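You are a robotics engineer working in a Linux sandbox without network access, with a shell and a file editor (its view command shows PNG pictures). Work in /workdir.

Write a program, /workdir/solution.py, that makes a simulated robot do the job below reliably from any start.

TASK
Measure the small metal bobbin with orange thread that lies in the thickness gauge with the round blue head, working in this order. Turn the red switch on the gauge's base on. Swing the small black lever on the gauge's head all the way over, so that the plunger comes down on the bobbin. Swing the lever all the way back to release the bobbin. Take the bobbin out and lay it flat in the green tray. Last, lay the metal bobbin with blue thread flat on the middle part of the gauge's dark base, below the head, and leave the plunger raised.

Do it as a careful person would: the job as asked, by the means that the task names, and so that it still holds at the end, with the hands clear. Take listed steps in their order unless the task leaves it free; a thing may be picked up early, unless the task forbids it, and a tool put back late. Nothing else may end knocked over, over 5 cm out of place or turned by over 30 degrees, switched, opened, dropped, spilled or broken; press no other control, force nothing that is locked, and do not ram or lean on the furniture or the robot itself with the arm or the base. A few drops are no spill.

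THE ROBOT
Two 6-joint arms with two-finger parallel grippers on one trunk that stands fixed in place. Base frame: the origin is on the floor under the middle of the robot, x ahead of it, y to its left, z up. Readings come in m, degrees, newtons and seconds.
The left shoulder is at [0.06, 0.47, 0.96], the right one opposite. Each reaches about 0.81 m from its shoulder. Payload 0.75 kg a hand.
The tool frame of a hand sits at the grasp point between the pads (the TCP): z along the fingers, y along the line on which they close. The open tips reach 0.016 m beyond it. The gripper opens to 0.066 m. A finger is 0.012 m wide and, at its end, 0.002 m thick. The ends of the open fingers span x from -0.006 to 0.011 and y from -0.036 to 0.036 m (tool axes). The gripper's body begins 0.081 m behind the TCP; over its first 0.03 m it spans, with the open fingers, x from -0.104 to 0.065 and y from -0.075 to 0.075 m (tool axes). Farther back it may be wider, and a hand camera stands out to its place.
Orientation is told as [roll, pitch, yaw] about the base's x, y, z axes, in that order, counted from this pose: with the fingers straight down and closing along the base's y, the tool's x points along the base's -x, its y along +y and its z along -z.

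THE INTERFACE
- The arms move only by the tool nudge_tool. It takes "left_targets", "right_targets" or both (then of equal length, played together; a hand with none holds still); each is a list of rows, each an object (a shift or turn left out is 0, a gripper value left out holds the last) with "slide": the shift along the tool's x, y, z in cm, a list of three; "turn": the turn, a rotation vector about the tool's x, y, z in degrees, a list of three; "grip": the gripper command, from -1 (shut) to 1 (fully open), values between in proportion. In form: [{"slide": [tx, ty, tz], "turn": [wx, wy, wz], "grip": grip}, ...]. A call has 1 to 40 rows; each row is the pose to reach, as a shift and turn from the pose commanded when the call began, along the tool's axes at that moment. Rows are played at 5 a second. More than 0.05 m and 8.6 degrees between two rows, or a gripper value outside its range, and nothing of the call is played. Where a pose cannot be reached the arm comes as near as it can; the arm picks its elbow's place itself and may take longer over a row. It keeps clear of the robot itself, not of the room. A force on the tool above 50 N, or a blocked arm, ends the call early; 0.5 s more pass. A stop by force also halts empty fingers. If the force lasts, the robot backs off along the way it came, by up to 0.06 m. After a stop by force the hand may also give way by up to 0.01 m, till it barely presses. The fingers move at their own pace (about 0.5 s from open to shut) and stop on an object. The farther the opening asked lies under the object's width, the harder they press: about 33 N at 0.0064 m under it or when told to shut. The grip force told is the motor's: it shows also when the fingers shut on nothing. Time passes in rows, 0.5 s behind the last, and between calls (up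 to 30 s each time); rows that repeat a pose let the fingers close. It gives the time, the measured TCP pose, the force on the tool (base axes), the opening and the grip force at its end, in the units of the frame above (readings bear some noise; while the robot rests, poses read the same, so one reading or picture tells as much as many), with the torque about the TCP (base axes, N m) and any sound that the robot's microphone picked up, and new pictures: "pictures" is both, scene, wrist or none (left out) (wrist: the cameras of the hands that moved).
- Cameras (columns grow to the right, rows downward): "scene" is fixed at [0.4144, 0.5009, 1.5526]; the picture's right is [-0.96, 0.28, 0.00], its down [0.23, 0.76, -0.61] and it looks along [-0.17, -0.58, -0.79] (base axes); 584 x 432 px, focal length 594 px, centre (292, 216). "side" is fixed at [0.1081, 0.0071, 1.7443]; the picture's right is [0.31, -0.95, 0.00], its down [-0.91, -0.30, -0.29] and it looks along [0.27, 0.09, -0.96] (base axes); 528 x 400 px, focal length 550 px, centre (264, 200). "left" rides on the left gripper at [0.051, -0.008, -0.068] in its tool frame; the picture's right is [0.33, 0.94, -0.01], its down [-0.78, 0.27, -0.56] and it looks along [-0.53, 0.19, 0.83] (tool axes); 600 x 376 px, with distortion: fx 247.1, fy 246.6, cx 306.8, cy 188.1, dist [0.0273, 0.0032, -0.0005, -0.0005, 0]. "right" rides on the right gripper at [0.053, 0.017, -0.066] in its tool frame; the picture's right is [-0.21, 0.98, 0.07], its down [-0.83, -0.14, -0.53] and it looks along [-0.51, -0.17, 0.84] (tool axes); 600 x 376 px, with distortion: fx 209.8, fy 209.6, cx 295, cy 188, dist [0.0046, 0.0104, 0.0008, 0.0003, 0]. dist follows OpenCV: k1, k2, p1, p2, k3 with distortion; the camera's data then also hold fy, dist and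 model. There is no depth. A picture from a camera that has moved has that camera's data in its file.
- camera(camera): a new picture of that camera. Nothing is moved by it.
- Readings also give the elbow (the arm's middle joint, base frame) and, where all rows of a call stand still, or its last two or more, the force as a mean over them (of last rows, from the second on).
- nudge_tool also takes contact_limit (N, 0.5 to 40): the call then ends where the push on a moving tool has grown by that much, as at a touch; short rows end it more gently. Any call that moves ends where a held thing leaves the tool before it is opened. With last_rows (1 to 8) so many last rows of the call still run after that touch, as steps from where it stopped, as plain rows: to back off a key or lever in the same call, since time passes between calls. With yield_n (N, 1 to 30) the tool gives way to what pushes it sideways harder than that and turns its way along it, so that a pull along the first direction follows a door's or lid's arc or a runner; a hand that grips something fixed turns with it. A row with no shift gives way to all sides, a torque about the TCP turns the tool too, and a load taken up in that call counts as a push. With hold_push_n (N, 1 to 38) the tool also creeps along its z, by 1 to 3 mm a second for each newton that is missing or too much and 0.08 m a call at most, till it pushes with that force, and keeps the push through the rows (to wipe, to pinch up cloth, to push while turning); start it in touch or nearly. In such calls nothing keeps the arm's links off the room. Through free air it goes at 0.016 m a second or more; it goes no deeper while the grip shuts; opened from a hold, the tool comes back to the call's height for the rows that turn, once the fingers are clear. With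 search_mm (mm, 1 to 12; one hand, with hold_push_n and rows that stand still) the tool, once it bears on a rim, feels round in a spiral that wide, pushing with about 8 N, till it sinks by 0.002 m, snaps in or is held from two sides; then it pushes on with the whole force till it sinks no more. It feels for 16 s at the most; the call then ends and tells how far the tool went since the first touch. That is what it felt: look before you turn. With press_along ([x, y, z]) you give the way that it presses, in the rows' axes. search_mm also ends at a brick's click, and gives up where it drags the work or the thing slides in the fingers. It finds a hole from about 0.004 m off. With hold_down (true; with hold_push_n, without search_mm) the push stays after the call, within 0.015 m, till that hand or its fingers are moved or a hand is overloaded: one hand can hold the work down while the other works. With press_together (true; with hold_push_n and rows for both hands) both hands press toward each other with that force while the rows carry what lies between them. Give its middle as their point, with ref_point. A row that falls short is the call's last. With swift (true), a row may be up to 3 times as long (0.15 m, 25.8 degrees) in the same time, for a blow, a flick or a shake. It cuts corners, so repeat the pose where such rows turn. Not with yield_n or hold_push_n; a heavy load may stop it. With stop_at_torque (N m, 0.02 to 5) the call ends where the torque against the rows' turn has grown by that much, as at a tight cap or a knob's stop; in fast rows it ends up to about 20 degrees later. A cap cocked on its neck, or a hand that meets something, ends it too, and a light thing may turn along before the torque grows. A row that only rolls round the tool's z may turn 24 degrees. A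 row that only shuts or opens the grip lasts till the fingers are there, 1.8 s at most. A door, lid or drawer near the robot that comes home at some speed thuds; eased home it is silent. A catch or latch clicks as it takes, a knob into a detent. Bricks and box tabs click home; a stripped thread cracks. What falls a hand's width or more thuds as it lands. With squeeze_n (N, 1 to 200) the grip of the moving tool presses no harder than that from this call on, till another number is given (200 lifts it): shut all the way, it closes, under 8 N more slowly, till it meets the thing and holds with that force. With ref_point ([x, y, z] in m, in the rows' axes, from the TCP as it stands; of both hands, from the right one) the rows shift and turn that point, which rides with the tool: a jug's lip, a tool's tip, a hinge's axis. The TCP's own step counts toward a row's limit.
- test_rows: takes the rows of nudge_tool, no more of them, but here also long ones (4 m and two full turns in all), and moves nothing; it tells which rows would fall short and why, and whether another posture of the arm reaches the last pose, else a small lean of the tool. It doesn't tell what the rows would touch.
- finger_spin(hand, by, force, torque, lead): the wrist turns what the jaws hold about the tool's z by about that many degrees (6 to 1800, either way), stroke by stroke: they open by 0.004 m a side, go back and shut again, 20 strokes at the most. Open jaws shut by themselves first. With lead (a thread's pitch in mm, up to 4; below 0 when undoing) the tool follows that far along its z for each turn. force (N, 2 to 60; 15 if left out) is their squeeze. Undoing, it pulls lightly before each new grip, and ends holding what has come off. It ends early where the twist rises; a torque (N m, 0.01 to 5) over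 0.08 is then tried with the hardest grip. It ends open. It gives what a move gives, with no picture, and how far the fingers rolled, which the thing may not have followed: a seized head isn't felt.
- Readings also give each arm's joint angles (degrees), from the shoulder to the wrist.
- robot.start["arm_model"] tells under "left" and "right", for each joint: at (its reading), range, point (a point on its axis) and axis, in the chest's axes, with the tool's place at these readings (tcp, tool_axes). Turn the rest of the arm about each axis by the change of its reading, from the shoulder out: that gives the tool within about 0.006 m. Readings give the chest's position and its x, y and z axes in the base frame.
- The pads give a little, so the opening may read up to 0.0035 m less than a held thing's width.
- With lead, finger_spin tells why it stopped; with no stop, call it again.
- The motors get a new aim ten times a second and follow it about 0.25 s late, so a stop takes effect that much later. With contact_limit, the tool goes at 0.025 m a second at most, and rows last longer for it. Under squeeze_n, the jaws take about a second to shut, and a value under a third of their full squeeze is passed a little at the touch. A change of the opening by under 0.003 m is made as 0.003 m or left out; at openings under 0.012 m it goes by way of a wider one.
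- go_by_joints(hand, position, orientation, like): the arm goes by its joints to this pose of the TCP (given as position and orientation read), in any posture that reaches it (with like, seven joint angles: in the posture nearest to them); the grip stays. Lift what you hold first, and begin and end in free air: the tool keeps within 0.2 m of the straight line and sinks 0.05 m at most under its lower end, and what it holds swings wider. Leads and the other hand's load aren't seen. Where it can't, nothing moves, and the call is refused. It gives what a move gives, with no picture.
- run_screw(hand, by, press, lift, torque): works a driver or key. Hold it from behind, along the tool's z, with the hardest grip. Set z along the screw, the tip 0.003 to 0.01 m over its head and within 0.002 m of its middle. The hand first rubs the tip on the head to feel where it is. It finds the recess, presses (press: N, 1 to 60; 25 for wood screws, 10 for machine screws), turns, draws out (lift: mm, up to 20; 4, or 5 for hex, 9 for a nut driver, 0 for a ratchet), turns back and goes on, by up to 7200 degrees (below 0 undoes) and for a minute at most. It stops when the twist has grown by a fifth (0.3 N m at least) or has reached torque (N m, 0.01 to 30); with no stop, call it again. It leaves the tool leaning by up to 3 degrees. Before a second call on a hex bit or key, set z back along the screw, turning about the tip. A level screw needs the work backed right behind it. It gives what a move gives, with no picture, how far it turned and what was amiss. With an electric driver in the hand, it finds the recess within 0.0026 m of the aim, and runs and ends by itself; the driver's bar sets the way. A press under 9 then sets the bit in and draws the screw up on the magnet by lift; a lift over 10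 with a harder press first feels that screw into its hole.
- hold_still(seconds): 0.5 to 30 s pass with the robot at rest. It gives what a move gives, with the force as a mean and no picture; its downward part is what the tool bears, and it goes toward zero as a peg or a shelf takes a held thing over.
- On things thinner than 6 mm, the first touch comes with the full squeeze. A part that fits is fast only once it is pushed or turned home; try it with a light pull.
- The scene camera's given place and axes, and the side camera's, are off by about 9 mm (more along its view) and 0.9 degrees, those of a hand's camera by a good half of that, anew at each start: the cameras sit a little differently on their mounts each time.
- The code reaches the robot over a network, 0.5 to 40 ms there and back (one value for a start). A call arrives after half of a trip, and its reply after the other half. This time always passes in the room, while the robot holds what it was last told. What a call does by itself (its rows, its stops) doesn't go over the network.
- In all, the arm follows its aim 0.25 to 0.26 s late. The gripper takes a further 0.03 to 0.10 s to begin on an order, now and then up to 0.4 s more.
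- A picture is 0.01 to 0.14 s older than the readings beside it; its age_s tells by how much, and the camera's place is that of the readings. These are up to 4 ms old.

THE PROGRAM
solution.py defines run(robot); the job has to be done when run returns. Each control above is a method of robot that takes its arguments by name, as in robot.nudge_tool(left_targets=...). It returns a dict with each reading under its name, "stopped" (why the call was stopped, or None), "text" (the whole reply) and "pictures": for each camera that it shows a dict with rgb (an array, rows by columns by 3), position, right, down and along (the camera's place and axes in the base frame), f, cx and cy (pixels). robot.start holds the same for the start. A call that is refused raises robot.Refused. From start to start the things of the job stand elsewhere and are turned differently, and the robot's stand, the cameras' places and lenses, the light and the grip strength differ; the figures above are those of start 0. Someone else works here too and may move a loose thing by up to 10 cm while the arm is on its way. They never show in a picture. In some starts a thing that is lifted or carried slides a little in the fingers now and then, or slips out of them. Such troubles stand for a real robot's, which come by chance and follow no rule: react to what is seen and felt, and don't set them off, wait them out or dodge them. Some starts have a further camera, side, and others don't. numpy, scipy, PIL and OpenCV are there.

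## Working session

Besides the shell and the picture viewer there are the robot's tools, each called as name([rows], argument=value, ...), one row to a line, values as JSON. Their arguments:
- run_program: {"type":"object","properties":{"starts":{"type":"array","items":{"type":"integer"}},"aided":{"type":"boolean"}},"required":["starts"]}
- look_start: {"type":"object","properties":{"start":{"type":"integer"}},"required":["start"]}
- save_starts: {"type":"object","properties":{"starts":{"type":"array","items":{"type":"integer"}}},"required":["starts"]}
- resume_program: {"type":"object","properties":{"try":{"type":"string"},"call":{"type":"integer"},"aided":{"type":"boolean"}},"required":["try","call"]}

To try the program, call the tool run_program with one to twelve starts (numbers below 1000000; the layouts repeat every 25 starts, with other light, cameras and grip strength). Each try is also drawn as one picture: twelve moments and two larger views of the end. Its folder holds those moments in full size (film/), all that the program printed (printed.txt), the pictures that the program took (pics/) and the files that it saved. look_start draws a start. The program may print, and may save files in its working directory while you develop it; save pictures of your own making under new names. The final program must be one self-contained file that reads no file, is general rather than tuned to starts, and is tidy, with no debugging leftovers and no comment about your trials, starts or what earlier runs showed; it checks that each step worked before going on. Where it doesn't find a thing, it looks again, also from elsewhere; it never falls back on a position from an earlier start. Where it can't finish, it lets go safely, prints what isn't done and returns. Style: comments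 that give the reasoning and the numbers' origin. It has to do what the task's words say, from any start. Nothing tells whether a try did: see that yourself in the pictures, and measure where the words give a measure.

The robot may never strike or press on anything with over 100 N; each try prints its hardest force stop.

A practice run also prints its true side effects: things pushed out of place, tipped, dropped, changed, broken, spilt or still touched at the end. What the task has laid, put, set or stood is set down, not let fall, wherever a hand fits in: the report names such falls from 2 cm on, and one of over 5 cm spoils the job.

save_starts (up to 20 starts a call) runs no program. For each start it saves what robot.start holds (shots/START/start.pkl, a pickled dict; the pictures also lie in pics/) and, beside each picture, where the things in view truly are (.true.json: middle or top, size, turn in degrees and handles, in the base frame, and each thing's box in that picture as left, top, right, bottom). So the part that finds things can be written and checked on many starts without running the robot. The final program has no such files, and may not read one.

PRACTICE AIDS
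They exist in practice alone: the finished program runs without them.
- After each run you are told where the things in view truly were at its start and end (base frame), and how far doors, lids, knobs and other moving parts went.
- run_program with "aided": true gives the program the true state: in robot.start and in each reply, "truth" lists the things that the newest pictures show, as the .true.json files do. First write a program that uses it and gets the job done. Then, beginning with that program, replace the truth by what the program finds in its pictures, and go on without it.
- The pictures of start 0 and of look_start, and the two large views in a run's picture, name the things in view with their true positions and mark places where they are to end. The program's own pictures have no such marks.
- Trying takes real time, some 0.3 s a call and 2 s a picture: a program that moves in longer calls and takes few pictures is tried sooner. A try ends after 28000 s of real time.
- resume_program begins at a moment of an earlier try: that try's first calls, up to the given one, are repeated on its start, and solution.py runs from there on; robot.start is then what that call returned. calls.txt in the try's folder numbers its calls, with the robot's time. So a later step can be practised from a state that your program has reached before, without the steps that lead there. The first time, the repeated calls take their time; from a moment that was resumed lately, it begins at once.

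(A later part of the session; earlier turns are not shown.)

```bash
cd /workdir && sed -n 1,340p src/b_vision.py
```

```text
# --------------------------------------------------------------------------------- the filter

class Belief:
    """Mean and covariance of all unknowns, in named groups."""

    def __init__(self):
        self.mean = np.zeros(0)
        self.cov = np.zeros((0, 0))
        self.index = {}

    def __getitem__(self, name):
        return self.mean[self.index[name]]

    def reset(self, name, mean, spread):
        """Start a group afresh; `spread` holds standard deviations or a whole covariance."""
        if name not in self.index:
            self.index[name] = len(self.mean) + np.arange(len(spread))
            self.mean = np.pad(self.mean, (0, len(spread)))
            self.cov = np.pad(self.cov, (0, len(spread)))
        at = self.index[name]
        self.mean[at] = mean
        self.cov[at, :] = self.cov[:, at] = 0
        self.cov[np.ix_(at, at)] = spread if np.ndim(spread) == 2 else np.diag(np.square(spread))

    def loosen(self, name, spread, keep=1.0):
        """Let a group drift by `spread`, keeping that share of its value."""
        at = self.index[name]
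        self.mean[at] *= keep
        self.cov[at, :] *= keep
        self.cov[:, at] *= keep
        self.cov[at, at] += np.square(spread)

    def save(self):
        return self.mean.copy(), self.cov.copy(), dict(self.index)

    def restore(self, saved):
        self.mean, self.cov, self.index = saved[0].copy(), saved[1].copy(), dict(saved[2])


# ----------------------------------------------------------------------------------- pictures

def camera_pose(picture):
    axes = np.array([picture["right"], picture["down"], picture["along"]], float).T
    return np.array(picture["position"], float), Rotation.from_matrix(axes).as_matrix()


def sample(image, pixels):
    """The image's values at a two-dimensional array of (column, row) places."""
    pixels = pixels.astype(np.float32)
    return cv2.remap(image, pixels[..., 0], pixels[..., 1], cv2.INTER_LINEAR,
                     borderMode=cv2.BORDER_REPLICATE)


def cue_step(difference, cues):
    """How well differences of log colour (inside less outside) bear out the points' cues."""
    return np.where(cues.any(axis=-1), (difference * cues).sum(axis=-1),
                    np.linalg.norm(difference, axis=-1))


def is_green(colours):
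    red, green, blue = np.moveaxis(colours, -1, 0)
    return (green - red > 0.18) & (green - blue > 0.12)


def is_wood(colours):
    """Warm, and lighter than the fingers, which mirror it."""
    red, green, blue = np.moveaxis(colours, -1, 0)
    return (red - green > 0.03) & (red - blue > 0.3) & (red > np.log(115))


def peaks(image, spacing, least, count):
    """(column, row) of the highest local maxima of an image."""
    top = cv2.dilate(image, np.ones((2 * spacing + 1,) * 2, np.uint8))
    rows, columns = np.nonzero((image >= top) & (image > least))
    order = np.argsort(-image[rows, columns])[:count]
    return np.c_[columns[order], rows[order]]


class View:
    """One picture with its lens. A fixed camera's pose is the given one plus an unknown error."""

    def __init__(self, belief, name, picture):
        self.belief = belief
        self.name = name
        self.unknowns = [f"{name} camera"]
        self.given_pose = camera_pose(picture)
        self.fingers = []
        self.rgb = np.asarray(picture["rgb"], np.float32)
        self.log = np.log(self.rgb + 15)  # the offset keeps the grain of dark pixels small
        self.focal = np.array([picture["f"], picture.get("fy", picture["f"])])
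        self.centre = np.array([picture["cx"], picture["cy"]]) - 0.5
        self.distortion = np.array(picture.get("dist", np.zeros(5)), float)
        self.blurs = {}

    def pose(self):
        place, axes = self.given_pose
        error = self.belief[f"{self.name} camera"]
        return place + axes @ error[:3], axes @ rotation(error[3:])

    def lens(self, flat):
        """Pixels of directions (x / z, y / z), by OpenCV's model."""
        x, y = flat[..., 0], flat[..., 1]
        k1, k2, p1, p2, k3 = self.distortion
        r2 = np.minimum(x * x + y * y, 4)  # the polynomial holds only within the picture
        gain = 1 + r2 * (k1 + r2 * (k2 + r2 * k3))
        bent = np.stack([x * gain + 2 * p1 * x * y + p2 * (r2 + 2 * x * x),
                         y * gain + p1 * (r2 + 2 * y * y) + 2 * p2 * x * y], axis=-1)
        return bent * self.focal + self.centre

    def project(self, points):
        place, axes = self.pose()
        local = (points - place) @ axes
        return self.lens(np.clip(local[..., :2] / np.maximum(local[..., 2:], MM), -20, 20))

    def on_level(self, pixel, height):
        """Where a pixel's line of sight meets a level plane; None if it does not, nearby."""
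        flat = (pixel - self.centre) / self.focal
        for _ in range(6):
            flat = flat + 0.8 * (pixel - self.lens(flat)) / self.focal
        place, axes = self.pose()
        ray = axes @ np.append(flat, 1)
        depth = (height - place[2]) / (ray[2] + 1e-9)
        return place + depth * ray if 0.03 < depth < 2.5 else None

    def shows(self, pixels, border=4):
        limit = np.array(self.rgb.shape[1::-1]) - 1 - border
        return np.all((pixels > border) & (pixels < limit), axis=-1)

    def blurred(self, width):
        if width not in self.blurs:
            self.blurs[width] = cv2.GaussianBlur(self.log, (0, 0), width / 2)
        return self.blurs[width]

    def contrast(self, pixels, outline, width):
        """For each trial placing of an outline, how much of it lies on the right kind of edge."""
        image, across = self.blurred(width), width * outline.normals
        difference = sample(image, pixels - across) - sample(image, pixels + across)
        return np.clip(cue_step(difference, outline.cues), -0.5, 0.5).mean(axis=1)

    def edges(self, outline, reach):
        """How far along its normal each outline point's edge lies, and whether there is one.

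        The colour cue chooses among the edges in reach; the steepest change places it finely.
        """
        offsets = np.arange(-reach - 3, reach + 3.1, 0.5)
        lines = outline.pixels[:, None] + offsets[:, None] * outline.normals[:, None]
        along = (outline.normals[:, ::-1] * (1, -1))[:, None]
        colours = sum(sample(self.rgb, lines + shift * along) for shift in (-1, 0, 1)) / 3
        slope = cv2.blur(np.linalg.norm(np.gradient(colours, axis=1), axis=2), (3, 1))
        logs = np.log(colours + 15)
        difference = (logs[:, :-10] + logs[:, 2:-8] - logs[:, 8:-2] - logs[:, 10:]) / 2
        step = cue_step(difference, outline.cues[:, None])
        offsets, before, here, after = offsets[5:-5], slope[:, 4:-6], slope[:, 5:-5], slope[:, 6:-4]
        merit = (here >= after) * (here > before) * (step > 0.2) * step * np.sqrt(here)
        merit = merit * np.exp(-0.7 * (offsets / reach) ** 2)
        best = np.arange(len(merit)), merit.argmax(axis=1)
        curve = np.minimum(before[best] - 2 * here[best] + after[best], -1e-6)
        fine = np.clip(0.25 * (before[best] - after[best]) / curve, -0.5, 0.5)
        return offsets[best[1]] + fine, merit[best] > 0


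class HandView(View):
    """A hand camera's picture: its pose follows from the joints, and the fingers are in it."""

    def __init__(self, arm, picture):
        super().__init__(arm.belief, arm.name, picture)
        self.arm = arm
        self.unknowns = arm.unknowns
        self.joints = arm.joints_of_camera(self.given_pose)
        self.fingers = finger_parts(arm.opening)

    def hand_pose(self):
        return self.arm.true_pose(self.joints)

    def pose(self):
        place, axes = self.hand_pose()
        offset, turn = self.arm.camera_mount()
        return place + axes @ offset, axes @ turn


class Outline:
    """The visible points on a thing's outline: in its own frame and in the picture."""

    def __init__(self, pieces):
        self.points, self.pixels, self.normals, self.cues, self.parts = (
            np.concatenate(column) for column in zip(*pieces))

    def __len__(self):
        return len(self.points)


class Solids:
    """Convex parts placed in the base frame, for distances and lines of sight."""

    def __init__(self, placed_parts):
        self.names, planes = [], []
        for part, (origin, axes, size) in placed_parts:
            if part.planes is not None:
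                normals = part.planes[:, :3] @ axes.T
                planes.append(np.c_[normals, size * part.planes[:, 3] - normals @ origin])
                self.names.append(part.name)
        self.names = np.array(self.names)
        self.starts = np.cumsum([0] + [len(group) for group in planes[:-1]])
        self.planes = np.vstack(planes).astype(np.float32)

    def above_planes(self, points):
        return self.planes[:, :3] @ points.T.astype(np.float32) + self.planes[:, 3:]

    def distances(self, points):
        """Solids by points: the height over the farthest face, never more than the distance."""
        return np.maximum.reduceat(self.above_planes(points), self.starts)

    def hide(self, eye, points, margin, but=()):
        """Which points lie behind a solid grown by `margin`, as seen from the eye."""
        near, far = self.above_planes(eye[None]) - margin, self.above_planes(points) - margin
        crossing = near / np.where(near == far, -1e-9, near - far)
        enters = np.maximum.reduceat(np.where(far < near, crossing, 0), self.starts)
        leaves = np.minimum.reduceat(np.where(far < near, 1, crossing), self.starts)
        blocked = np.maximum(enters, 0) < np.minimum(leaves, 1)
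        return blocked[~np.isin(self.names, but)].any(axis=0)


def silhouette(view, part, frame):
    """Points every few pixels round a convex part's outline, with their outward normals."""
    origin, axes, size = frame
    eye, eye_axes = view.pose()
    local = (origin + size * part.points @ axes.T - eye) @ eye_axes
    ahead = local[:, 2] > 15 * MM
    corners, depth = part.points[ahead], local[ahead, 2]
    flat = local[ahead, :2] / depth[:, None] * view.focal
    if len(flat) < 3 or min(cv2.minAreaRect(flat.astype(np.float32))[1]) < 3:
        return np.zeros((0, 3)), np.zeros((0, 2))  # edges so close together blur into one
    first = cv2.convexHull(flat.astype(np.float32), returnPoints=False)[:, 0]
    second = np.roll(first, -1)
    sides = flat[second] - flat[first]
    spans = np.linalg.norm(sides, axis=1) + 1e-9
    ends = np.cumsum(spans)
    stations = np.linspace(0, ends[-1], max(10, int(ends[-1] / 2.5)), endpoint=False)
    side = np.searchsorted(ends, stations, side="right")
    share = 1 - (ends[side] - stations) / spans[side]
    a, b = first[side], second[side]
    share = share * depth[a] / (share * depth[a] + (1 - share) * depth[b])  # undo the perspective
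    points = corners[a] + share[:, None] * (corners[b] - corners[a])
    normals = (sides / spans[:, None])[side, ::-1] * (1, -1)
    real = points[:, 2] > part.true_above
    if part.name == "base":
        # Seen at a glancing angle, a side of the base mirrors the bench, so that the edge that
        # shows is not the side's foot but its top.
        sight, outward = (eye - origin) @ axes / size - points, points - BASE_CENTRE
        wall = np.arange(len(points)), (np.abs(outward[:, :2]) - BASE_HALF).argmax(axis=1)
        facing = (sight * np.sign(outward))[wall] / np.linalg.norm(sight, axis=1)
        points[(facing < 0.18) & (points[:, 2] < -26 * MM), 2] = -3 * MM
        real = (facing > 0.3) | (points[:, 2] > -4 * MM)
    return points[real], normals[real]


# ---------------------------------------------------------------------------------- the scene

class Scene:
    """What is known of the things, and how a picture adds to it."""

    def __init__(self):
        self.belief = Belief()
        self.random = np.random.default_rng(0)
        self.parts = {"gauge": GAUGE, "switch": SWITCH, "lever": LEVER, "tray": TRAY,
                      "orange": bobbin_parts("orange"), "blue": bobbin_parts("blue")}
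        self.located = set()
        self.bench = None  # the gauge's place and heading when first found
        self.rests_at = {}  # for each bobbin the level of what it lies on, in the gauge's frame
        self.belief.reset("switch", SWITCH_OFF, [5 * DEG])
        self.belief.reset("lever", LEVER_BACK, [5 * DEG])

    @property
    def size(self):
        return self.belief["gauge"][4]

    @property
    def heading(self):
        return self.belief["gauge"][3]

    def from_gauge(self, point):
        return self.belief["gauge"][:3] + self.size * rot_z(self.heading) @ point

    def height(self, level):
        return self.belief["gauge"][2] + self.size * level

    def frame(self, thing, view=None):
        """(origin, axes, size) of a thing in the base frame."""
        if thing == "fingers":
            return *view.hand_pose(), 1.0
        if thing == "bench":
            return np.append(self.bench[:2], self.height(0)), rot_z(self.bench[3]), self.size
        state, axes = self.belief[thing], rot_z(self.heading)
        if thing == "gauge":
            origin = state[:3]
        elif thing == "switch":
            origin, axes = self.from_gauge(SWITCH_PIVOT), axes @ rot_z(state[0])
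        elif thing == "lever":
            origin, axes = self.from_gauge(LEVER_PIVOT), axes @ rot_y(state[0])
        elif thing == "tray":
            origin, axes = np.append(state[:2], self.height(BENCH_LEVEL)), rot_z(state[2])
        else:
            origin = np.append(state[:2], self.height(self.rests_at[thing] + BOBBIN_HEIGHT / 2))
        return origin, axes, self.size

    def within(self, thing, points):
        """Points of the base frame in a thing's own frame, at size 1."""
        origin, axes, size = self.frame(thing)
        return (points - origin) @ axes / size

    def placed_parts(self, things, view=None):
        placed = []
        for thing in sorted(things):
            frame = self.frame(thing, view)
            parts = view.fingers if thing == "fingers" else self.parts[thing]
            placed += [(part, frame) for part in parts]
        return placed

    def sight_blockers(self, view):
        return Solids(self.placed_parts(self.located | ({"fingers"} if view.fingers else set()),
                                        view))

    def pixels(self, view, thing, points):
        origin, axes, size = self.frame(thing, view)
        return view.project(origin + size * points @ axes.T)

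    def outline(self, view, thing):
        """Where the picture should show the thing's edges; None if too little of it is in view."""
        eye = view.pose()[0]
        blockers = None if thing == "fingers" else self.sight_blockers(view)
        pieces = []
        for part, (origin, axes, size) in self.placed_parts([thing], view):
            if part.cue is None:
                continue
            points, normals = silhouette(view, part, (origin, axes, size))
            placed = origin + size * points @ axes.T
            pixels = view.project(placed)
            keep = np.flatnonzero(view.shows(pixels))
```

```bash
cd /workdir && sed -n 340,670p src/b_vision.py; cat dev.py; cat t_plan.py; cat build.sh par.sh
```

```text
            keep = np.flatnonzero(view.shows(pixels))
            keep = keep[::len(keep) // 100 + 1]
            if len(keep) and blockers:
                two_pixels = min(2 * length(placed[keep[0]] - eye) / view.focal[0], 2.5 * MM)
                own = [part.name, part.painted_on or part.name]
                keep = keep[~blockers.hide(eye, placed[keep], two_pixels, but=own)]
            if len(keep) >= 4:
                pieces.append((points[keep], pixels[keep], normals[keep],
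                               np.tile(part.cue, (len(keep), 1)), np.full(len(keep), part.name)))
        return Outline(pieces) if sum(len(piece[0]) for piece in pieces) >= 10 else None

    def likeness(self, view, thing, width):
        """A quick score for the thing lying just where it is believed to."""
        outline = self.outline(view, thing)
        if outline is None:
            return 0.0
        return view.contrast(outline.pixels[None], outline, width)[0] * np.sqrt(len(outline))

    def sensitivity(self, view, thing, outline, at):
        """How the outline's pixels move with each unknown: points by 2 by unknowns."""
        columns = []
        for i in at:
            value = self.belief.mean[i]
            self.belief.mean[i] += 1e-5
            columns.append((self.pixels(view, thing, outline.points) - outline.pixels) / 1e-5)
            self.belief.mean[i] = value
        return np.stack(columns, axis=-1)

    def rough_step(self, view, outline, slopes, cov):
        """The change of the unknowns, within their spread, that lays the outline on the picture.

        Random trials are narrowed down round by round, on an ever sharper picture.
        """
        values, vectors = np.linalg.eigh(cov)
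        root = vectors * np.sqrt(np.maximum(values, 0))
        _, shifts, ways = np.linalg.svd(slopes.reshape(-1, len(cov)) @ root, full_matrices=False)
        shifts = shifts / np.sqrt(len(outline))
        if shifts[0] < 1.5:
            return np.zeros(len(cov))
        modes = root @ ways[shifts > 0.5].T
        moves = slopes @ modes
        best, spread = np.zeros(modes.shape[1]), np.full(modes.shape[1], 1.3)
        extent = np.ptp(outline.pixels, axis=0).min()
        for width in (6, 4, 3, 2):
            trials = best + spread * self.random.standard_normal((250 * len(best), len(best)))
            trials[0] = best
            pixels = outline.pixels + np.moveaxis(moves @ trials.T, -1, 0)
            score = view.contrast(pixels, outline, int(np.clip(extent / 10, 2, width)))
            leaders = trials[np.argsort(0.002 * (trials ** 2).sum(axis=1) - score)[:20]]
            best, spread = leaders[0], leaders.std(axis=0) + 0.1 * spread
        return modes @ best

    def fit(self, view, thing, needed=0.6):
        """Update the belief from the thing's outline in a picture.

        Gives the share of the outline that was found, or None if the thing is out of view.
        Under the `needed` share the belief stays as it was.
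        """
        belief = self.belief
        outline = self.outline(view, thing)
        if outline is None:
            return None
        names = [f"{view.name} camera"] if thing == "fingers" else view.unknowns + ["gauge", thing]
        at = np.unique(np.concatenate([belief.index[name] for name in names]))
        prior, cov = belief.mean.copy(), belief.cov[np.ix_(at, at)]
        slopes = self.sensitivity(view, thing, outline, at)
        belief.mean[at] += self.rough_step(view, outline, slopes, cov)
        for reach in (5, 3, 2):
            outline = self.outline(view, thing)
            if outline is None:
                belief.mean = prior
                return None
            slopes = np.einsum("nk,nkj->nj", outline.normals,
                               self.sensitivity(view, thing, outline, at))
            miss, found = view.edges(outline, reach)
            surprise = miss + slopes @ (belief.mean - prior)[at]
            # An edge is good to half a pixel, but neighbours err alike: a part counts as 12 points.
            _, part, counts = np.unique(outline.parts, return_inverse=True, return_counts=True)
            # The tray's shape is known less well than the others.
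            trust = found * np.minimum(1, 12 / counts[part]) / (2 if thing == "tray" else 0.5) ** 2
            for _ in range(4):
                weighted = slopes.T * trust / (1 + (miss / (0.45 * reach)) ** 2) ** 2
                information = weighted @ slopes
                gain = belief.cov[:, at] @ np.linalg.inv(np.eye(len(at)) + information @ cov)
                change = gain @ weighted @ surprise
                miss = surprise - slopes @ change[at]
            belief.mean = prior + change
        hits = found & (np.abs(miss) < 1.2)
        share = float(np.average(hits, weights=np.minimum(1, 40 / counts[part])))
        if share < needed:
            belief.mean = prior
        else:
            shrunk = belief.cov - gain @ information @ belief.cov[at]
            belief.cov = (shrunk + shrunk.T) / 2
        return share

    def doubt_gauge(self):
        """The gauge stands loose: a hand at its controls may have shifted it."""
        self.belief.loosen("gauge", (5 * MM, 5 * MM, 0, 3 * DEG, 0))

    def track_gauge(self, view):
        """Whether the gauge is found about where it should be; None if little of it is in view."""
        if (self.fit(view, "gauge") or 0) >= 0.6:
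            return True
        if len(self.outline(view, "gauge") or ()) < 40:
            return None
        before = self.belief.save()
        self.doubt_gauge()
        if (self.fit(view, "gauge") or 0) >= 0.6:
            return True
        self.belief.restore(before)
        return False

    def track_tray(self, view):
        """Follow the tray; where bare bench shows in its place, someone has moved it."""
        if "tray" in self.located:
            self.belief.loosen("tray", (3 * MM, 3 * MM, 1.5 * DEG))
            self.fit(view, "tray")
            if self.tray_cover(view, self.belief["tray"][None])[1] > 0.08:
                self.located.remove("tray")
        if "tray" not in self.located:
            self.find_tray([view])

    def fit_best(self, views, thing, guesses, needed):
        """Fit the thing from each guess (view, mean, spread); keep what the pictures bear out."""
        start, best, best_support = self.belief.save(), None, 0.0
        for first, mean, spread in guesses:
            self.belief.reset(thing, mean, spread)
            support = self.fit(first, thing, needed) or 0.0
            if support >= needed:
                shares = [self.fit(view, thing, needed) for view in views if view is not first]
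                support += sum(share for share in shares if share and share >= needed)
                if support > best_support:
                    best, best_support = self.belief.save(), support
            self.belief.restore(start)
        if best:
            self.belief.restore(best)
        return best is not None

    def most_alike(self, thing, guesses, width, count):
        """The guesses (view, mean, spread) that look best at a glance."""
        start, scores = self.belief.save(), []
        for view, mean, spread in guesses:
            self.belief.reset(thing, mean, spread)
            scores.append(self.likeness(view, thing, width))
        self.belief.restore(start)
        return [guesses[i] for i in np.argsort(scores)[::-1][:count]]

    def find_gauge(self, views):
        """Look for the gauge anywhere: try each blue patch as its head."""
        # One picture does not tell size from distance. As a first guess, a workbench is about
        # 0.8 m high times the size of the workplace; further pictures measure both.
        base_top = 0.8 - BENCH_LEVEL
        with_size = 0.04 * np.array([0, 0, base_top, 0, 1])
        guesses = []
        for view in views:
            red, green, blue = np.moveaxis(view.blurred(2), -1, 0)
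            patches = ((blue - red > 0.25) & (green - red > 0.1) & (blue - green > -0.05))
            for pixel in peaks(cv2.GaussianBlur(patches.astype(np.float32), (0, 0), 7), 8, 0.2, 8):
                for size in (0.93, 1.0, 1.07):
                    head = view.on_level(pixel, size * (base_top + HEAD_CENTRE[2]))
                    if head is None or head[0] < 0.1 or length(head[:2]) > 1.4:
                        continue
                    sight = head - view.pose()[0]
                    sight *= 0.04 * (base_top + HEAD_CENTRE[2]) / min(sight[2], -0.1)
                    linked = with_size + (sight[0], sight[1], 0, 0, 0)
                    spread = np.outer(linked, linked) + np.diag(
                        np.square([0.01, 0.01, 0.012, 12 * DEG, 0.005]))
                    guesses += [(view, (*head[:2], size * base_top, heading * DEG, size), spread)
                                for heading in range(-80, 81, 20)]
        known, self.located = self.located, self.located | {"gauge", "switch", "lever"}
        found = self.fit_best(views, "gauge", self.most_alike("gauge", guesses, 6, 6), 0.6)
        if not found:
            self.located = known
        elif self.bench is None:
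            self.bench = self.belief["gauge"]
        return found

    def tray_cover(self, view, placings):
        """For each (x, y, turn) of the tray: the shares of it that look green, and like wood."""
        x, y, z = self.size * TRAY_GRID.T
        flat = (placings[:, :1] + 1j * placings[:, 1:2]) + np.exp(1j * placings[:, 2:]) * (x + 1j * y)
        pixels = view.project(np.stack(np.broadcast_arrays(
            flat.real, flat.imag, self.height(BENCH_LEVEL) + z), axis=-1))
        colours, shown = sample(view.blurred(2), pixels), view.shows(pixels)
        return (is_green(colours) & shown).mean(axis=1), (is_wood(colours) & shown).mean(axis=1)

    def find_tray(self, views):
        """Look for the tray anywhere on the bench: lay it over each large green patch."""
        shifts = np.array(list(itertools.product(np.arange(-0.06, 0.061, 0.012), repeat=2)))
        guesses = []
        for view in views:
            patches = is_green(view.blurred(2)).astype(np.uint8)
            _, _, stats, centres = cv2.connectedComponentsWithStats(patches)
            for area, pixel in zip(stats[1:, cv2.CC_STAT_AREA], centres[1:]):
                middle = view.on_level(pixel, self.height(BENCH_LEVEL + TRAY_HEIGHT / 2))
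                if (middle is None or length(middle - self.frame("bench")[0]) > 0.6
                        or area * (length(middle - view.pose()[0]) / view.focal[0]) ** 2 < 0.07 ** 2):
                    continue
                placings = np.array([(*place, turn) for place in middle[:2] + shifts
                                     for turn in np.arange(0, 180, 10) * DEG])
                green, wood = self.tray_cover(view, placings)
                best = np.argmax(green - 2 * wood)
                if green[best] > 0.6 and wood[best] < 0.08:
                    guesses.append((view, placings[best], (0.012, 0.012, 6 * DEG)))
        known, self.located = self.located, self.located | {"tray"}
        found = self.fit_best(views, "tray", guesses, 0.55)
        if not found:
            self.located = known
        return found

    def read_lever(self, view):
        """The lever's angle, tried over its whole travel; None if it is not seen."""
        guesses = [(view, angle, [6 * DEG]) for angle in np.linspace(LEVER_OVER, LEVER_BACK, 19)]
        if not self.fit_best([view], "lever", self.most_alike("lever", guesses, 2, 2), 0.5):
            return None
        return float(self.belief["lever"][0])

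    def read_switch(self, view):
        """The switch's angle by its white mark on the red blade; None if that is not seen."""
        angles = np.arange(SWITCH_ON - 15 * DEG, SWITCH_OFF + 15 * DEG, DEG)
        origin, axes, size = self.frame("gauge")

        def line(aside):
            turned = np.array([(SWITCH_MARK + (0, aside, 0)) @ rot_z(angle).T for angle in angles])
            return origin + size * (SWITCH_PIVOT + turned) @ axes.T

        mark, left, right = (sample(view.log, view.project(line(aside * MM))).mean(axis=1)
                             for aside in (0, 2.8, -2.8))
        whiteness = (mark - (left + right) / 2)[:, 1] * ((left + right) @ RED > 0.6)
        best = whiteness.argmax()
        hidden = self.sight_blockers(view).hide(view.pose()[0], line(0)[best], MM, but=["blade"])
        if whiteness[best] < 0.25 or hidden.any():
            return None
        angle = np.average(angles, weights=np.maximum(whiteness - 0.6 * whiteness[best], 0))
        self.belief.reset("switch", angle, [3 * DEG])
        return float(angle)

    def support(self, place):
        """What a bobbin at this place would lie on, and the level of that in the gauge's frame."""
        if np.all(np.abs(self.within("gauge", place) - BASE_CENTRE)[:2] < BASE_HALF):
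            return "base", 0.0
        if "tray" in self.located and np.all(np.abs(self.within("tray", place)[:2]) < TRAY_INSIDE):
            return "floor", BENCH_LEVEL + TRAY_FLOOR
        return "bench", BENCH_LEVEL

    def discs(self, view, centre, radius, level):
        """(merit, place) of even discs with a dark middle, of a bobbin's size, round a centre.

        The picture is redrawn as seen from above, so that one set of rings suits all places.
        """
        cell = 1.2 * MM
        ticks = np.arange(-radius, radius, cell * self.size)
        grid = np.stack(np.broadcast_arrays(centre[0] + ticks, centre[1] + ticks[:, None],
                                            self.height(level + BOBBIN_HEIGHT)), axis=-1)
        pixels = view.project(grid)
        plan = sample(view.log, pixels)
        distance = np.hypot(*np.mgrid[-12:13, -12:13]) * cell / MM

        def ring(image, inner, outer):
            kernel = ((distance >= inner) & (distance < outer)).astype(np.float32)
            return cv2.filter2D(image, -1, kernel / kernel.sum())

        flange = ring(plan, 5, 8.3)
        uneven = np.sqrt(np.abs(ring(plan ** 2, 5, 8.3) - flange ** 2).mean(axis=2))
        bore = (flange - ring(plan, 0, 2)).mean(axis=2)
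        # A harmonic mean is high only if the disc stands out on every side, unlike a screw hole.
        soft = cv2.blur(plan, (3, 3))
        rim = 8 / sum(1 / (0.03 + np.linalg.norm(flange - np.roll(soft, shift, (0, 1)), axis=2))
                      for shift in rings(0, 0, 11, 0, sides=8)[:, :2].round().astype(int))
        merit = np.clip(bore, 0, 0.25) * np.minimum(rim, 0.6) / (uneven + 0.06) * view.shows(pixels)
        return [(merit[row, column], grid[row, column]) for column, row in peaks(merit, 6, 0.15, 8)]

    def bobbin_spots(self, name, views, centre, radius):
        """Places within `radius` of a centre where the bobbin may lie, the likeliest first."""
        others = [self.frame(other)[0] for other in self.located & {"orange", "blue"} - {name}]
        gauge = Solids(self.placed_parts(["gauge"]))
        spots = [(merit, place) for view in views for level in (0.0, BENCH_LEVEL)
                 for merit, place in self.discs(view, centre, radius + 15 * MM, level)
                 if abs(self.support(place)[1] - level) < 10 * MM
                 and length((place - centre)[:2]) < radius
                 and STRIP_FRONT < self.within("bench", place)[0] < STRIP_BACK
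                 and not gauge.hide(view.pose()[0], place[None], -3 * MM)[0]
                 and all(length((place - other)[:2]) > 18 * MM for other in others)]
        return [place for _, place in sorted(spots, key=lambda spot: -spot[0])]

    def expect_bobbin(self, name, place):
        self.rests_at[name] = self.support(place)[1]
        self.located.add(name)
        self.belief.reset(name, place[:2], [5 * MM] * 2)

    def thread_colour(self, view, name):
        """The colour of the thread on the bobbin's near side; None if it cannot be told."""
        middle, eye = self.frame(name)[0], view.pose()[0]
        toward = (eye - middle) * (1, 1, 0) / length((eye - middle)[:2])
        outward = np.array([rot_z(turn * DEG) @ toward for turn in range(-30, 31, 10)])
        outward *= self.size * BOBBIN_RADIUS
        top = middle + self.size * BOBBIN_HEIGHT / 2 * UP
        thread, rim, flange = (view.project(points) for points in
                               (middle + outward, top + outward, top + 0.65 * outward))
        hidden = self.sight_blockers(view).hide(eye, middle + outward, MM, but=[name])
        if length((thread - rim)[3]) < 2 or hidden.mean() > 0.4 or not view.shows(thread).all():
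            return None
        # The steel is grey, so comparing with it takes out the camera's colour cast.
        tint = np.median(sample(view.log, thread[None]) - sample(view.log, flange[None]), axis=1)
        red, green, blue = tint[0]
        if blue - red > 0.2 and blue - green > 0.1:
            return "blue"
        return "orange" if red - blue > 0.35 and red - green > 0.2 else None

    def find_bobbin(self, name, view, centre, radius):
        """Look from close by for the bobbin: lying flat, and with thread of its colour.

        From straight above the thread is hidden; that will do only where the bobbin was just seen.
        """
        belief, rests_at, located = self.belief.save(), dict(self.rests_at), set(self.located)
        for place in self.bobbin_spots(name, [view], centre, radius)[:4]:
            known = name in located and length((place - centre)[:2]) < 25 * MM
            self.expect_bobbin(name, place)
            if (self.fit(view, name) or 0) >= 0.6:
                colour = self.thread_colour(view, name)
                if colour == name or (known and colour is None):
                    return True
            self.belief.restore(belief)
        self.rests_at, self.located = rests_at, located - {name}
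        return False


# DEV HOOKS
import pickle as _pk, time as _time, traceback as _tb
np.set_printoptions(precision=1, suppress=True, linewidth=200)
_LOG = []
_T = {}
def _p(*a):
    with open("dev.txt", "a") as f: print(f"[{len(_LOG)}]", *a, file=f)
class _Rec:
    def __init__(s, robot): s.r = robot; s.start = robot.start; s.Refused = robot.Refused
    def __getattr__(s, name):
        def call(**kw):
            try: rep = getattr(s.r, name)(**kw)
            except s.r.Refused as e:
                _LOG.append((name, kw, str(e))); _p("REFUSED", name, str(e)[:300]); raise
            _LOG.append((name, kw, rep))
            extra = [l for l in rep["text"].split("\n") if not l.startswith(("left_", "right_", "time_s", "chest", "left joints allow", "right joints allow")) and name != "camera"]
            if extra or rep.get("stopped"): _p("TEXT", name, rep.get("stopped"), extra)
            if rep.get("truth"): _T["now"] = rep["truth"]
            return rep
        return call
def _tr(name):
    return [t for t in _T.get("now", []) if t["name"].endswith(name)]
def _wrap(cls, name, after):
    old = getattr(cls, name)
    def new(self, *a, **k):
        out = old(self, *a, **k); after(self, out, *a, **k); return out
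    setattr(cls, name, new)
def _force(a): return np.array(_LOG[-1][2].get(f"{a.name}_contact_force", 0))
_wrap(Scene, "read_switch", lambda s, o, v: _p("switch", o and round(o / DEG, 1), [45 - t["now"] for t in _tr("switch")]))
_wrap(Scene, "read_lever", lambda s, o, v: _p("lever", o and round(o / DEG, 1), [t["now"] for t in _tr("lever")], [t.get("now") for t in _tr("plunger")]))
_wrap(Scene, "find_bobbin", lambda s, o, n, v, c, r: _p("bobbin", n, r, o and (s.within("gauge", s.frame(n)[0]) / MM, s.thread_colour(v, n))))
_wrap(Scene, "find_gauge", lambda s, o, v: _p("find_gauge", o, o and s.belief["gauge"] * (1e3, 1e3, 1e3, 1 / DEG, 100)))
_wrap(Scene, "find_tray", lambda s, o, v: _p("find_tray", o, o and s.belief["tray"] * (1e3, 1e3, 1 / DEG)))
_wrap(Arm, "follow", lambda a, o, *P, **k: _p("  follow err", (a.pose()[0] - P[-1].place) / MM, round(length(rotation_vector(a.pose()[1].T @ P[-1].axes)) / DEG, 1), "F", _force(a)))
_wrap(Arm, "swing", lambda a, o, C: _p("  swing", a.name, len(C), "err", (a.joints - C[-1]) / DEG))
_wrap(Arm, "grip", lambda a, o, w, force=200: _p("  grip", round(w / MM), round(a.opening / MM, 1), _LOG[-1][2][f"{a.name}_grasp_force"]))
_wrap(Scene, "fit", lambda s, o, v, t, *a: t in ("gauge", "tray") and _T.setdefault("fits", []).append(f"{t[0]}{o or 0:.2f}"))
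_wrap(Job, "survey", lambda j, o: _T.pop("fits", 0))
def _state():
    a = _tr("anvil")
    if a: _T.setdefault("a0", a[0])
    return [t["now"] for t in _tr("switch") + _tr("lever")], a and (np.round(np.subtract(a[0]["top"], _T["a0"]["top"]) * 1000).tolist(), a[0]["yaw"] - _T["a0"]["yaw"])
_old_turn = Arm.turn_to_click
def _turn(a, P, f):
    A0 = a.pose()[1]; steps = []
    def play(path): Arm.play(a, path); steps.append(f"{length(rotation_vector(A0.T @ a.pose()[1])) / DEG:.0f}:{(_state()[0] or [-1])[-1 if f > 32 else 0]:.0f}" + "*" * a.clicked)
    a.play = play
    try: return _old_turn(a, P, f)
    finally: del a.play; _p("TURN", *steps, _state())
Arm.turn_to_click = _turn
_old_travel = Job.travel
def _travel(j, plan):
    _p("PLAN", plan.arm.name, plan.way.poses.func.__qualname__.split(".")[0], round(plan.merit, 1), np.array(plan.way.poses.args) / DEG, "q", (plan.joints / DEG).round())
    _old_travel(j, plan)
Job.travel = _travel
_old_look = Job.look
def _look(j, **k):
    before = j.scene.within("gauge", j.arm.pose()[0]); v = _old_look(j, **k); after = j.scene.within("gauge", j.arm.pose()[0])
    _p("look", _T.pop("fits", []), "tip", after / MM, "corr", (after - before) / MM, "k", round(j.scene.size, 4))
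    _STATES[len(_LOG)] = (j.scene.belief.save(), set(j.scene.located), dict(j.scene.rests_at), j.arm.name, j.arm.joints, j.arm.opening)
    return v
_STATES = {}
Job.look = _look
_print = print
def print(*a, **k):
    if "file" not in k: _p("PRINT", *a)
    _print(*a, **k)
def run(robot):
    _T["now"] = robot.start.get("truth") or []; _state()
    try: Job(_Rec(robot)).run()
    except Exception: print(_tb.format_exc()[-900:])
    finally: _pk.dump((robot.start, _LOG, _STATES), open("log.pkl", "wb"))
import sys,time,pickle
from lib import *
from tab import truth,gauge_truth
np.set_printoptions(precision=0,suppress=True,linewidth=200)
class R: pass
def setup(s):
    r=R(); r.start=pickle.load(open(f'shots/{s}/start.pkl','rb')); j=Job(r); sc=j.scene
    o,yaw,k=gauge_truth(s); T=truth(s); tr=T['green work tray']
    sc.belief.reset('gauge',(*o,yaw,k),[0]*5); sc.belief.reset('tray',(*tr['top'][:2],tr['yaw']*DEG),[0]*3); sc.bench=sc.belief['gauge']; sc.located|={'gauge','switch','lever','tray'}
    sc.expect_bobbin('orange',sc.from_gauge((0,.008,0)))
    sc.expect_bobbin('blue',[np.array(t['centre']) for kk,t in T.items() if kk.startswith('bobbin[') and 0.04<np.linalg.norm(np.array(t['centre'])-o)<0.3][0])
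    return j
def txt(j,b,hold=None):
    if b is None: return '-'
    arm=b.arm; pl=Planner(j.scene,arm,hold); P=b.way.poses(); path=arm.joints_along(P,np.sign(b.joints[4])); rm=np.min([pl.room(q,p.opening,b.way.touches) for q,p in zip(path,P)],0)
    return f"{arm.name[0]}{b.merit:.1f}{np.round(np.array(b.way.poses.args)/DEG).astype(int).tolist()}r{rm[0]*1000:.0f}/{rm[1]*1000:.0f}l{min(map(arm.leeway,path))/DEG:.0f}".replace(' ','')
if __name__=='__main__':
  for s in eval(sys.argv[1]):
    j=setup(s); sc=j.scene; out=[]; t0=time.time()
    if 'S' in sys.argv[2]:
        for a in (45,10,-20,-35):
            sc.belief.reset('switch',a*DEG,[0]); out.append(txt(j,j.plan(switch_ways(sc,SWITCH_ON),j.arms)))
    if 'L' in sys.argv[2]:
        for now,goal in ((70,0),(0,70)):
            sc.belief.reset('lever',now*DEG,[0]); out+=[txt(j,j.plan(lever_ways(sc,goal*DEG),[a])) for a in j.arms]
    if 'B' in sys.argv[2]:
        sc.belief.reset('switch',SWITCH_ON,[0])
        for n,thing,spots in (('orange','tray',TRAY_SPOTS),('blue','gauge',ANVIL_SPOTS)):
          for leg in range(3):
            p=j.pick_plan(n,thing,spots) or j.plan([w for r in (CAMERA_UP,CAMERA_DOWN) for w in picking_ways(sc,n,40*DEG,r)],j.arms); out.append(n[0].upper()+txt(j,p))
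            if not p: break
            P=p.way.poses(); j.arm=p.arm; p.arm.joints=p.arm.joints_along(P,np.sign(p.joints[4]))[-1]
            j.hold=h=Hold(n,P[3].axes.T@(sc.frame(n)[0]-P[3].place)*(1,0,1),*tilt_and_roll(P[3].axes)); sc.located.discard(n)
            c=j.carrying(thing,spots); direct=c is not None
            if not c:
                try: c=j.relaying(thing,spots)
                except Setback: pass
            l,C=c or (None,None)
            out.append(('>' if direct else 'RELAY')+txt(j,l,h)); j.hold=None
            if l:
                Q=np.vstack([np.linspace(a,b,20) for a,b in zip([j.arm.joints]+C,C)]); T=sc.within('gauge',np.array([j.arm.true_pose(q)[0] for q in Q])); out.append(f'n{len(C)}z{T[:,2].max()*1000:.0f}x{T[:,0].min()*1000:.0f}'+'FLIP'*bool(Q[0,4]*Q[-1,4]<0))
                sc.expect_bobbin(n,l.way.poses()[3].place)
            if direct or not l: break
    print(s,*out,round(time.time()-t0),flush=True)
#!/bin/bash
# usage: build.sh [dev-file]
cd /workdir; cat src/[a-e]_*.py > lib.py; cp lib.py solution.py
for f in "$@"; do cat $f >> solution.py; done
python3 -c "import ast;ast.parse(open('solution.py').read())"
python3 lint.py
#!/bin/bash
export OMP_NUM_THREADS=1; s=$1; shift
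python3 $s 'range(0,25,2)' "$@" > /tmp/a.txt 2>&1 & python3 $s 'range(1,25,2)' "$@" > /tmp/b.txt 2>&1; wait; cat /tmp/a.txt /tmp/b.txt | sort -n -s
```

```bash
cd /workdir && ./build.sh dev.py
```

```text
unused [] long [755, 771, 1442, 1457, 1502, 1536, 1599, 1862, 1863]
```

run_program(starts=[5,1,2,3], aided=true)

```text
start 5: the program ran to its end; ended at 0 s after 2 calls; force stops 0; side effects: none; picture: runs/010_start5/film.png
truly, at the start (base frame, m): thickness gauge power switch middle [0.393, -0.049, 0.876], turned to 0.0 degrees (shut 0.0, open 90.0); thickness gauge lift lever middle [0.407, 0.041, 1.033], turned to 70.0 degrees (shut 0.0, open 70.0); bobbin middle [0.416, 0.003, 0.869], turned -176.0 degrees; green work tray top [0.442, -0.207, 0.837], turned -14.0 degrees; bobbin middle [0.299, 0.076, 0.837], turned 107.0 degrees; thickness gauge anvil top [0.416, 0.003, 0.864], turned -86.0 degrees; thread cone middle [0.589, 0.638, 0.901], turned -179.0 degrees; work tray middle [0.442, -0.207, 0.854], turned -14.0 degrees; bobbin middle [0.6, 0.481, 0.842], turned 115.0 degrees; bobbin middle [0.597, 0.523, 0.842], turned 84.0 degrees; bobbin middle [0.603, 0.439, 0.842], turned -121.0 degrees; bobbin tray middle [0.6, 0.481, 0.842], turned -84.0 degrees; snap stud middle [0.589, 0.336, 0.843], turned -176.0 degrees
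truly, at the end (base frame, m): thickness gauge power switch middle [0.393, -0.049, 0.876], turned to 0.0 degrees (shut 0.0, open 90.0); thickness gauge lift lever middle [0.407, 0.041, 1.033], turned to 70.0 degrees (shut 0.0, open 70.0); bobbin middle [0.416, 0.003, 0.869], turned -176.0 degrees; green work tray top [0.442, -0.207, 0.837], turned -14.0 degrees; bobbin middle [0.299, 0.076, 0.837], turned 107.0 degrees; thickness gauge anvil top [0.416, 0.003, 0.864], turned -86.0 degrees; thread cone middle [0.589, 0.638, 0.901], turned -179.0 degrees; work tray middle [0.442, -0.207, 0.854], turned -14.0 degrees; bobbin middle [0.6, 0.481, 0.842], turned 115.0 degrees; bobbin middle [0.597, 0.523, 0.842], turned 84.0 degrees; bobbin middle [0.603, 0.439, 0.842], turned -121.0 degrees; bobbin tray middle [0.6, 0.481, 0.842], turned -84.0 degrees; snap stud middle [0.589, 0.336, 0.843], turned -176.0 degrees
truly, parts that move: thickness gauge power switch turns from 0 (shut) to 90 (open) degrees: 0 at the start, 0 to 0 on the way, 0 at the end; thickness gauge lift lever turns from 0 (shut) to 70 (open) degrees: 70 at the start, 70 to 70 on the way, 70 at the end
Starting the step over: no arm has reach and room for it.
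Starting the step over: no arm has reach and room for it.
Starting the step over: no arm has reach and room for it.
Starting the step over: no arm has reach and room for it.
Starting the step over: no arm has reach and room for it.
Starting the step over: no arm has reach and room for it.
Not done: turn the switch on; swing the lever over; swing the lever back; lay the orange bobbin in the tray; lay the blue bobbin on the gauge

start 1: the program ran to its end; ended at 0 s after 2 calls; force stops 0; side effects: none; picture: runs/010_start1/film.png
truly, at the start (base frame, m): thickness gauge power switch middle [0.443, -0.251, 0.871], turned to 0.0 degrees (shut 0.0, open 90.0); thickness gauge lift lever middle [0.47, -0.165, 1.025], turned to 70.0 degrees (shut 0.0, open 70.0); bobbin middle [0.473, -0.203, 0.864], turned 175.0 degrees; green work tray top [0.414, -0.534, 0.832], turned 66.0 degrees; bobbin middle [0.42, -0.034, 0.833], turned 13.0 degrees; thickness gauge anvil top [0.473, -0.203, 0.859], turned -95.0 degrees; thickness gauge plunger middle [0.472, -0.212, 0.921], slid to 0.0204 (shut 0.0, open 0.022); thickness gauge middle [0.498, -0.214, 0.947], turned -95.0 degrees; work tray middle [0.414, -0.534, 0.849], turned 66.0 degrees
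truly, at the end (base frame, m): thickness gauge power switch middle [0.443, -0.251, 0.871], turned to 0.0 degrees (shut 0.0, open 90.0); thickness gauge lift lever middle [0.47, -0.165, 1.025], turned to 70.0 degrees (shut 0.0, open 70.0); bobbin middle [0.473, -0.203, 0.864], turned 175.0 degrees; green work tray top [0.414, -0.534, 0.832], turned 66.0 degrees; bobbin middle [0.42, -0.034, 0.833], turned 13.0 degrees; thickness gauge anvil top [0.473, -0.203, 0.859], turned -95.0 degrees; thickness gauge plunger middle [0.472, -0.212, 0.921], slid to 0.0204 (shut 0.0, open 0.022); thickness gauge middle [0.498, -0.214, 0.947], turned -95.0 degrees; work tray middle [0.414, -0.534, 0.849], turned 66.0 degrees
truly, parts that move: thickness gauge power switch turns from 0 (shut) to 90 (open) degrees: 0 at the start, 0 to 0 on the way, 0 at the end; thickness gauge lift lever turns from 0 (shut) to 70 (open) degrees: 70 at the start, 70 to 70 on the way, 70 at the end; thickness gauge plunger slides from 0 (shut) to 22 (open) mm: 20.4 at the start, 20.4 to 20.4 on the way, 20.4 at the end
Starting the step over: no arm has reach and room for it.
Starting the step over: no arm has reach and room for it.
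Starting the step over: no arm has reach and room for it.
Starting the step over: no arm has reach and room for it.
Starting the step over: no arm has reach and room for it.
Starting the step over: no arm has reach and room for it.
Not done: turn the switch on; swing the lever over; swing the lever back; lay the orange bobbin in the tray; lay the blue bobbin on the gauge

start 2: the program ran to its end; ended at 0 s after 2 calls; force stops 0; side effects: none; picture: runs/010_start2/film.png
truly, at the start (base frame, m): thickness gauge power switch middle [0.481, -0.042, 0.784], turned to 0.0 degrees (shut 0.0, open 90.0); thickness gauge lift lever middle [0.503, 0.037, 0.924], turned to 70.0 degrees (shut 0.0, open 70.0); bobbin middle [0.507, 0.002, 0.777], turned 177.0 degrees; green work tray top [0.47, -0.172, 0.748], turned -78.0 degrees; bobbin middle [0.428, 0.186, 0.749], turned 44.0 degrees; thickness gauge anvil top [0.507, 0.002, 0.773], turned -93.0 degrees; thickness gauge plunger middle [0.506, -0.005, 0.829], slid to 0.0186 (shut 0.0, open 0.02); thickness gauge middle [0.53, -0.006, 0.852], turned -93.0 degrees; work tray middle [0.47, -0.172, 0.763], turned -78.0 degrees
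truly, at the end (base frame, m): thickness gauge power switch middle [0.481, -0.042, 0.784], turned to 0.0 degrees (shut 0.0, open 90.0); thickness gauge lift lever middle [0.503, 0.037, 0.924], turned to 70.0 degrees (shut 0.0, open 70.0); bobbin middle [0.507, 0.002, 0.777], turned 177.0 degrees; green work tray top [0.47, -0.172, 0.748], turned -78.0 degrees; bobbin middle [0.428, 0.186, 0.749], turned 44.0 degrees; thickness gauge anvil top [0.507, 0.002, 0.773], turned -93.0 degrees; thickness gauge plunger middle [0.506, -0.005, 0.829], slid to 0.0186 (shut 0.0, open 0.02); thickness gauge middle [0.53, -0.006, 0.852], turned -93.0 degrees; work tray middle [0.47, -0.172, 0.763], turned -78.0 degrees
truly, parts that move: thickness gauge power switch turns from 0 (shut) to 90 (open) degrees: 0 at the start, 0 to 0 on the way, 0 at the end; thickness gauge lift lever turns from 0 (shut) to 70 (open) degrees: 70 at the start, 70 to 70 on the way, 70 at the end; thickness gauge plunger slides from 0 (shut) to 20 (open) mm: 18.6 at the start, 18.6 to 18.6 on the way, 18.6 at the end
Starting the step over: no arm has reach and room for it.
Starting the step over: no arm has reach and room for it.
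Starting the step over: no arm has reach and room for it.
Starting the step over: no arm has reach and room for it.
Starting the step over: no arm has reach and room for it.
Starting the step over: no arm has reach and room for it.
Not done: turn the switch on; swing the lever over; swing the lever back; lay the orange bobbin in the tray; lay the blue bobbin on the gauge

start 3: the program ran to its end; ended at 0 s after 2 calls; force stops 0; side effects: none; picture: runs/010_start3/film.png
truly, at the start (base frame, m): thickness gauge power switch middle [0.468, -0.162, 0.784], turned to 0.0 degrees (shut 0.0, open 90.0); thickness gauge lift lever middle [0.54, -0.126, 0.923], turned to 70.0 degrees (shut 0.0, open 70.0); bobbin middle [0.517, -0.152, 0.777], turned 130.0 degrees; green work tray top [0.356, -0.263, 0.749], turned 26.0 degrees; bobbin middle [0.54, -0.03, 0.749], turned -63.0 degrees; thickness gauge anvil top [0.517, -0.152, 0.773], turned -140.0 degrees; work tray middle [0.356, -0.263, 0.764], turned 26.0 degrees; thickness gauge plunger middle [0.511, -0.156, 0.829], slid to 0.0184 (shut 0.0, open 0.02); thickness gauge middle [0.526, -0.174, 0.852], turned -140.0 degrees; multimeter range dial middle [0.498, -0.445, 0.784], turned to 0.0 degrees (shut 0.0, open 120.0); cartridge fuse middle [0.372, -0.484, 0.754], turned -140.0 degrees; cartridge fuse middle [0.384, -0.498, 0.754], turned -140.0 degrees; fuse tray middle [0.384, -0.498, 0.752], turned -140.0 degrees; multimeter middle [0.501, -0.449, 0.763], turned -140.0 degrees; cartridge fuse middle [0.396, -0.512, 0.754], turned -140.0 degrees
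truly, at the end (base frame, m): thickness gauge power switch middle [0.468, -0.162, 0.784], turned to 0.0 degrees (shut 0.0, open 90.0); thickness gauge lift lever middle [0.54, -0.126, 0.923], turned to 70.0 degrees (shut 0.0, open 70.0); bobbin middle [0.517, -0.152, 0.777], turned 130.0 degrees; green work tray top [0.356, -0.263, 0.749], turned 26.0 degrees; bobbin middle [0.54, -0.03, 0.749], turned -63.0 degrees; thickness gauge anvil top [0.517, -0.152, 0.773], turned -140.0 degrees; work tray middle [0.356, -0.263, 0.764], turned 26.0 degrees; thickness gauge plunger middle [0.511, -0.156, 0.829], slid to 0.0184 (shut 0.0, open 0.02); thickness gauge middle [0.526, -0.174, 0.852], turned -140.0 degrees; multimeter range dial middle [0.498, -0.445, 0.784], turned to 0.0 degrees (shut 0.0, open 120.0); cartridge fuse middle [0.372, -0.484, 0.754], turned -140.0 degrees; cartridge fuse middle [0.384, -0.498, 0.754], turned -140.0 degrees; fuse tray middle [0.384, -0.498, 0.752], turned -140.0 degrees; multimeter middle [0.501, -0.449, 0.763], turned -140.0 degrees; cartridge fuse middle [0.396, -0.512, 0.754], turned -140.0 degrees
truly, parts that move: thickness gauge power switch turns from 0 (shut) to 90 (open) degrees: 0 at the start, 0 to 0 on the way, 0 at the end; thickness gauge lift lever turns from 0 (shut) to 70 (open) degrees: 70 at the start, 70 to 70 on the way, 70 at the end; thickness gauge plunger slides from 0 (shut) to 20 (open) mm: 18.4 at the start, 18.4 to 18.4 on the way, 18.4 at the end; multimeter range dial turns from 0 (shut) to 120 (open) degrees: 0 at the start, 0 to 0 on the way, 0 at the end
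Starting the step over: no arm has reach and room for it.
Starting the step over: no arm has reach and room for it.
Starting the step over: no arm has reach and room for it.
Starting the step over: no arm has reach and room for it.
Starting the step over: no arm has reach and room for it.
Starting the step over: no arm has reach and room for it.
Not done: turn the switch on; swing the lever over; swing the lever back; lay the orange bobbin in the tray; lay the blue bobbin on the gauge
```

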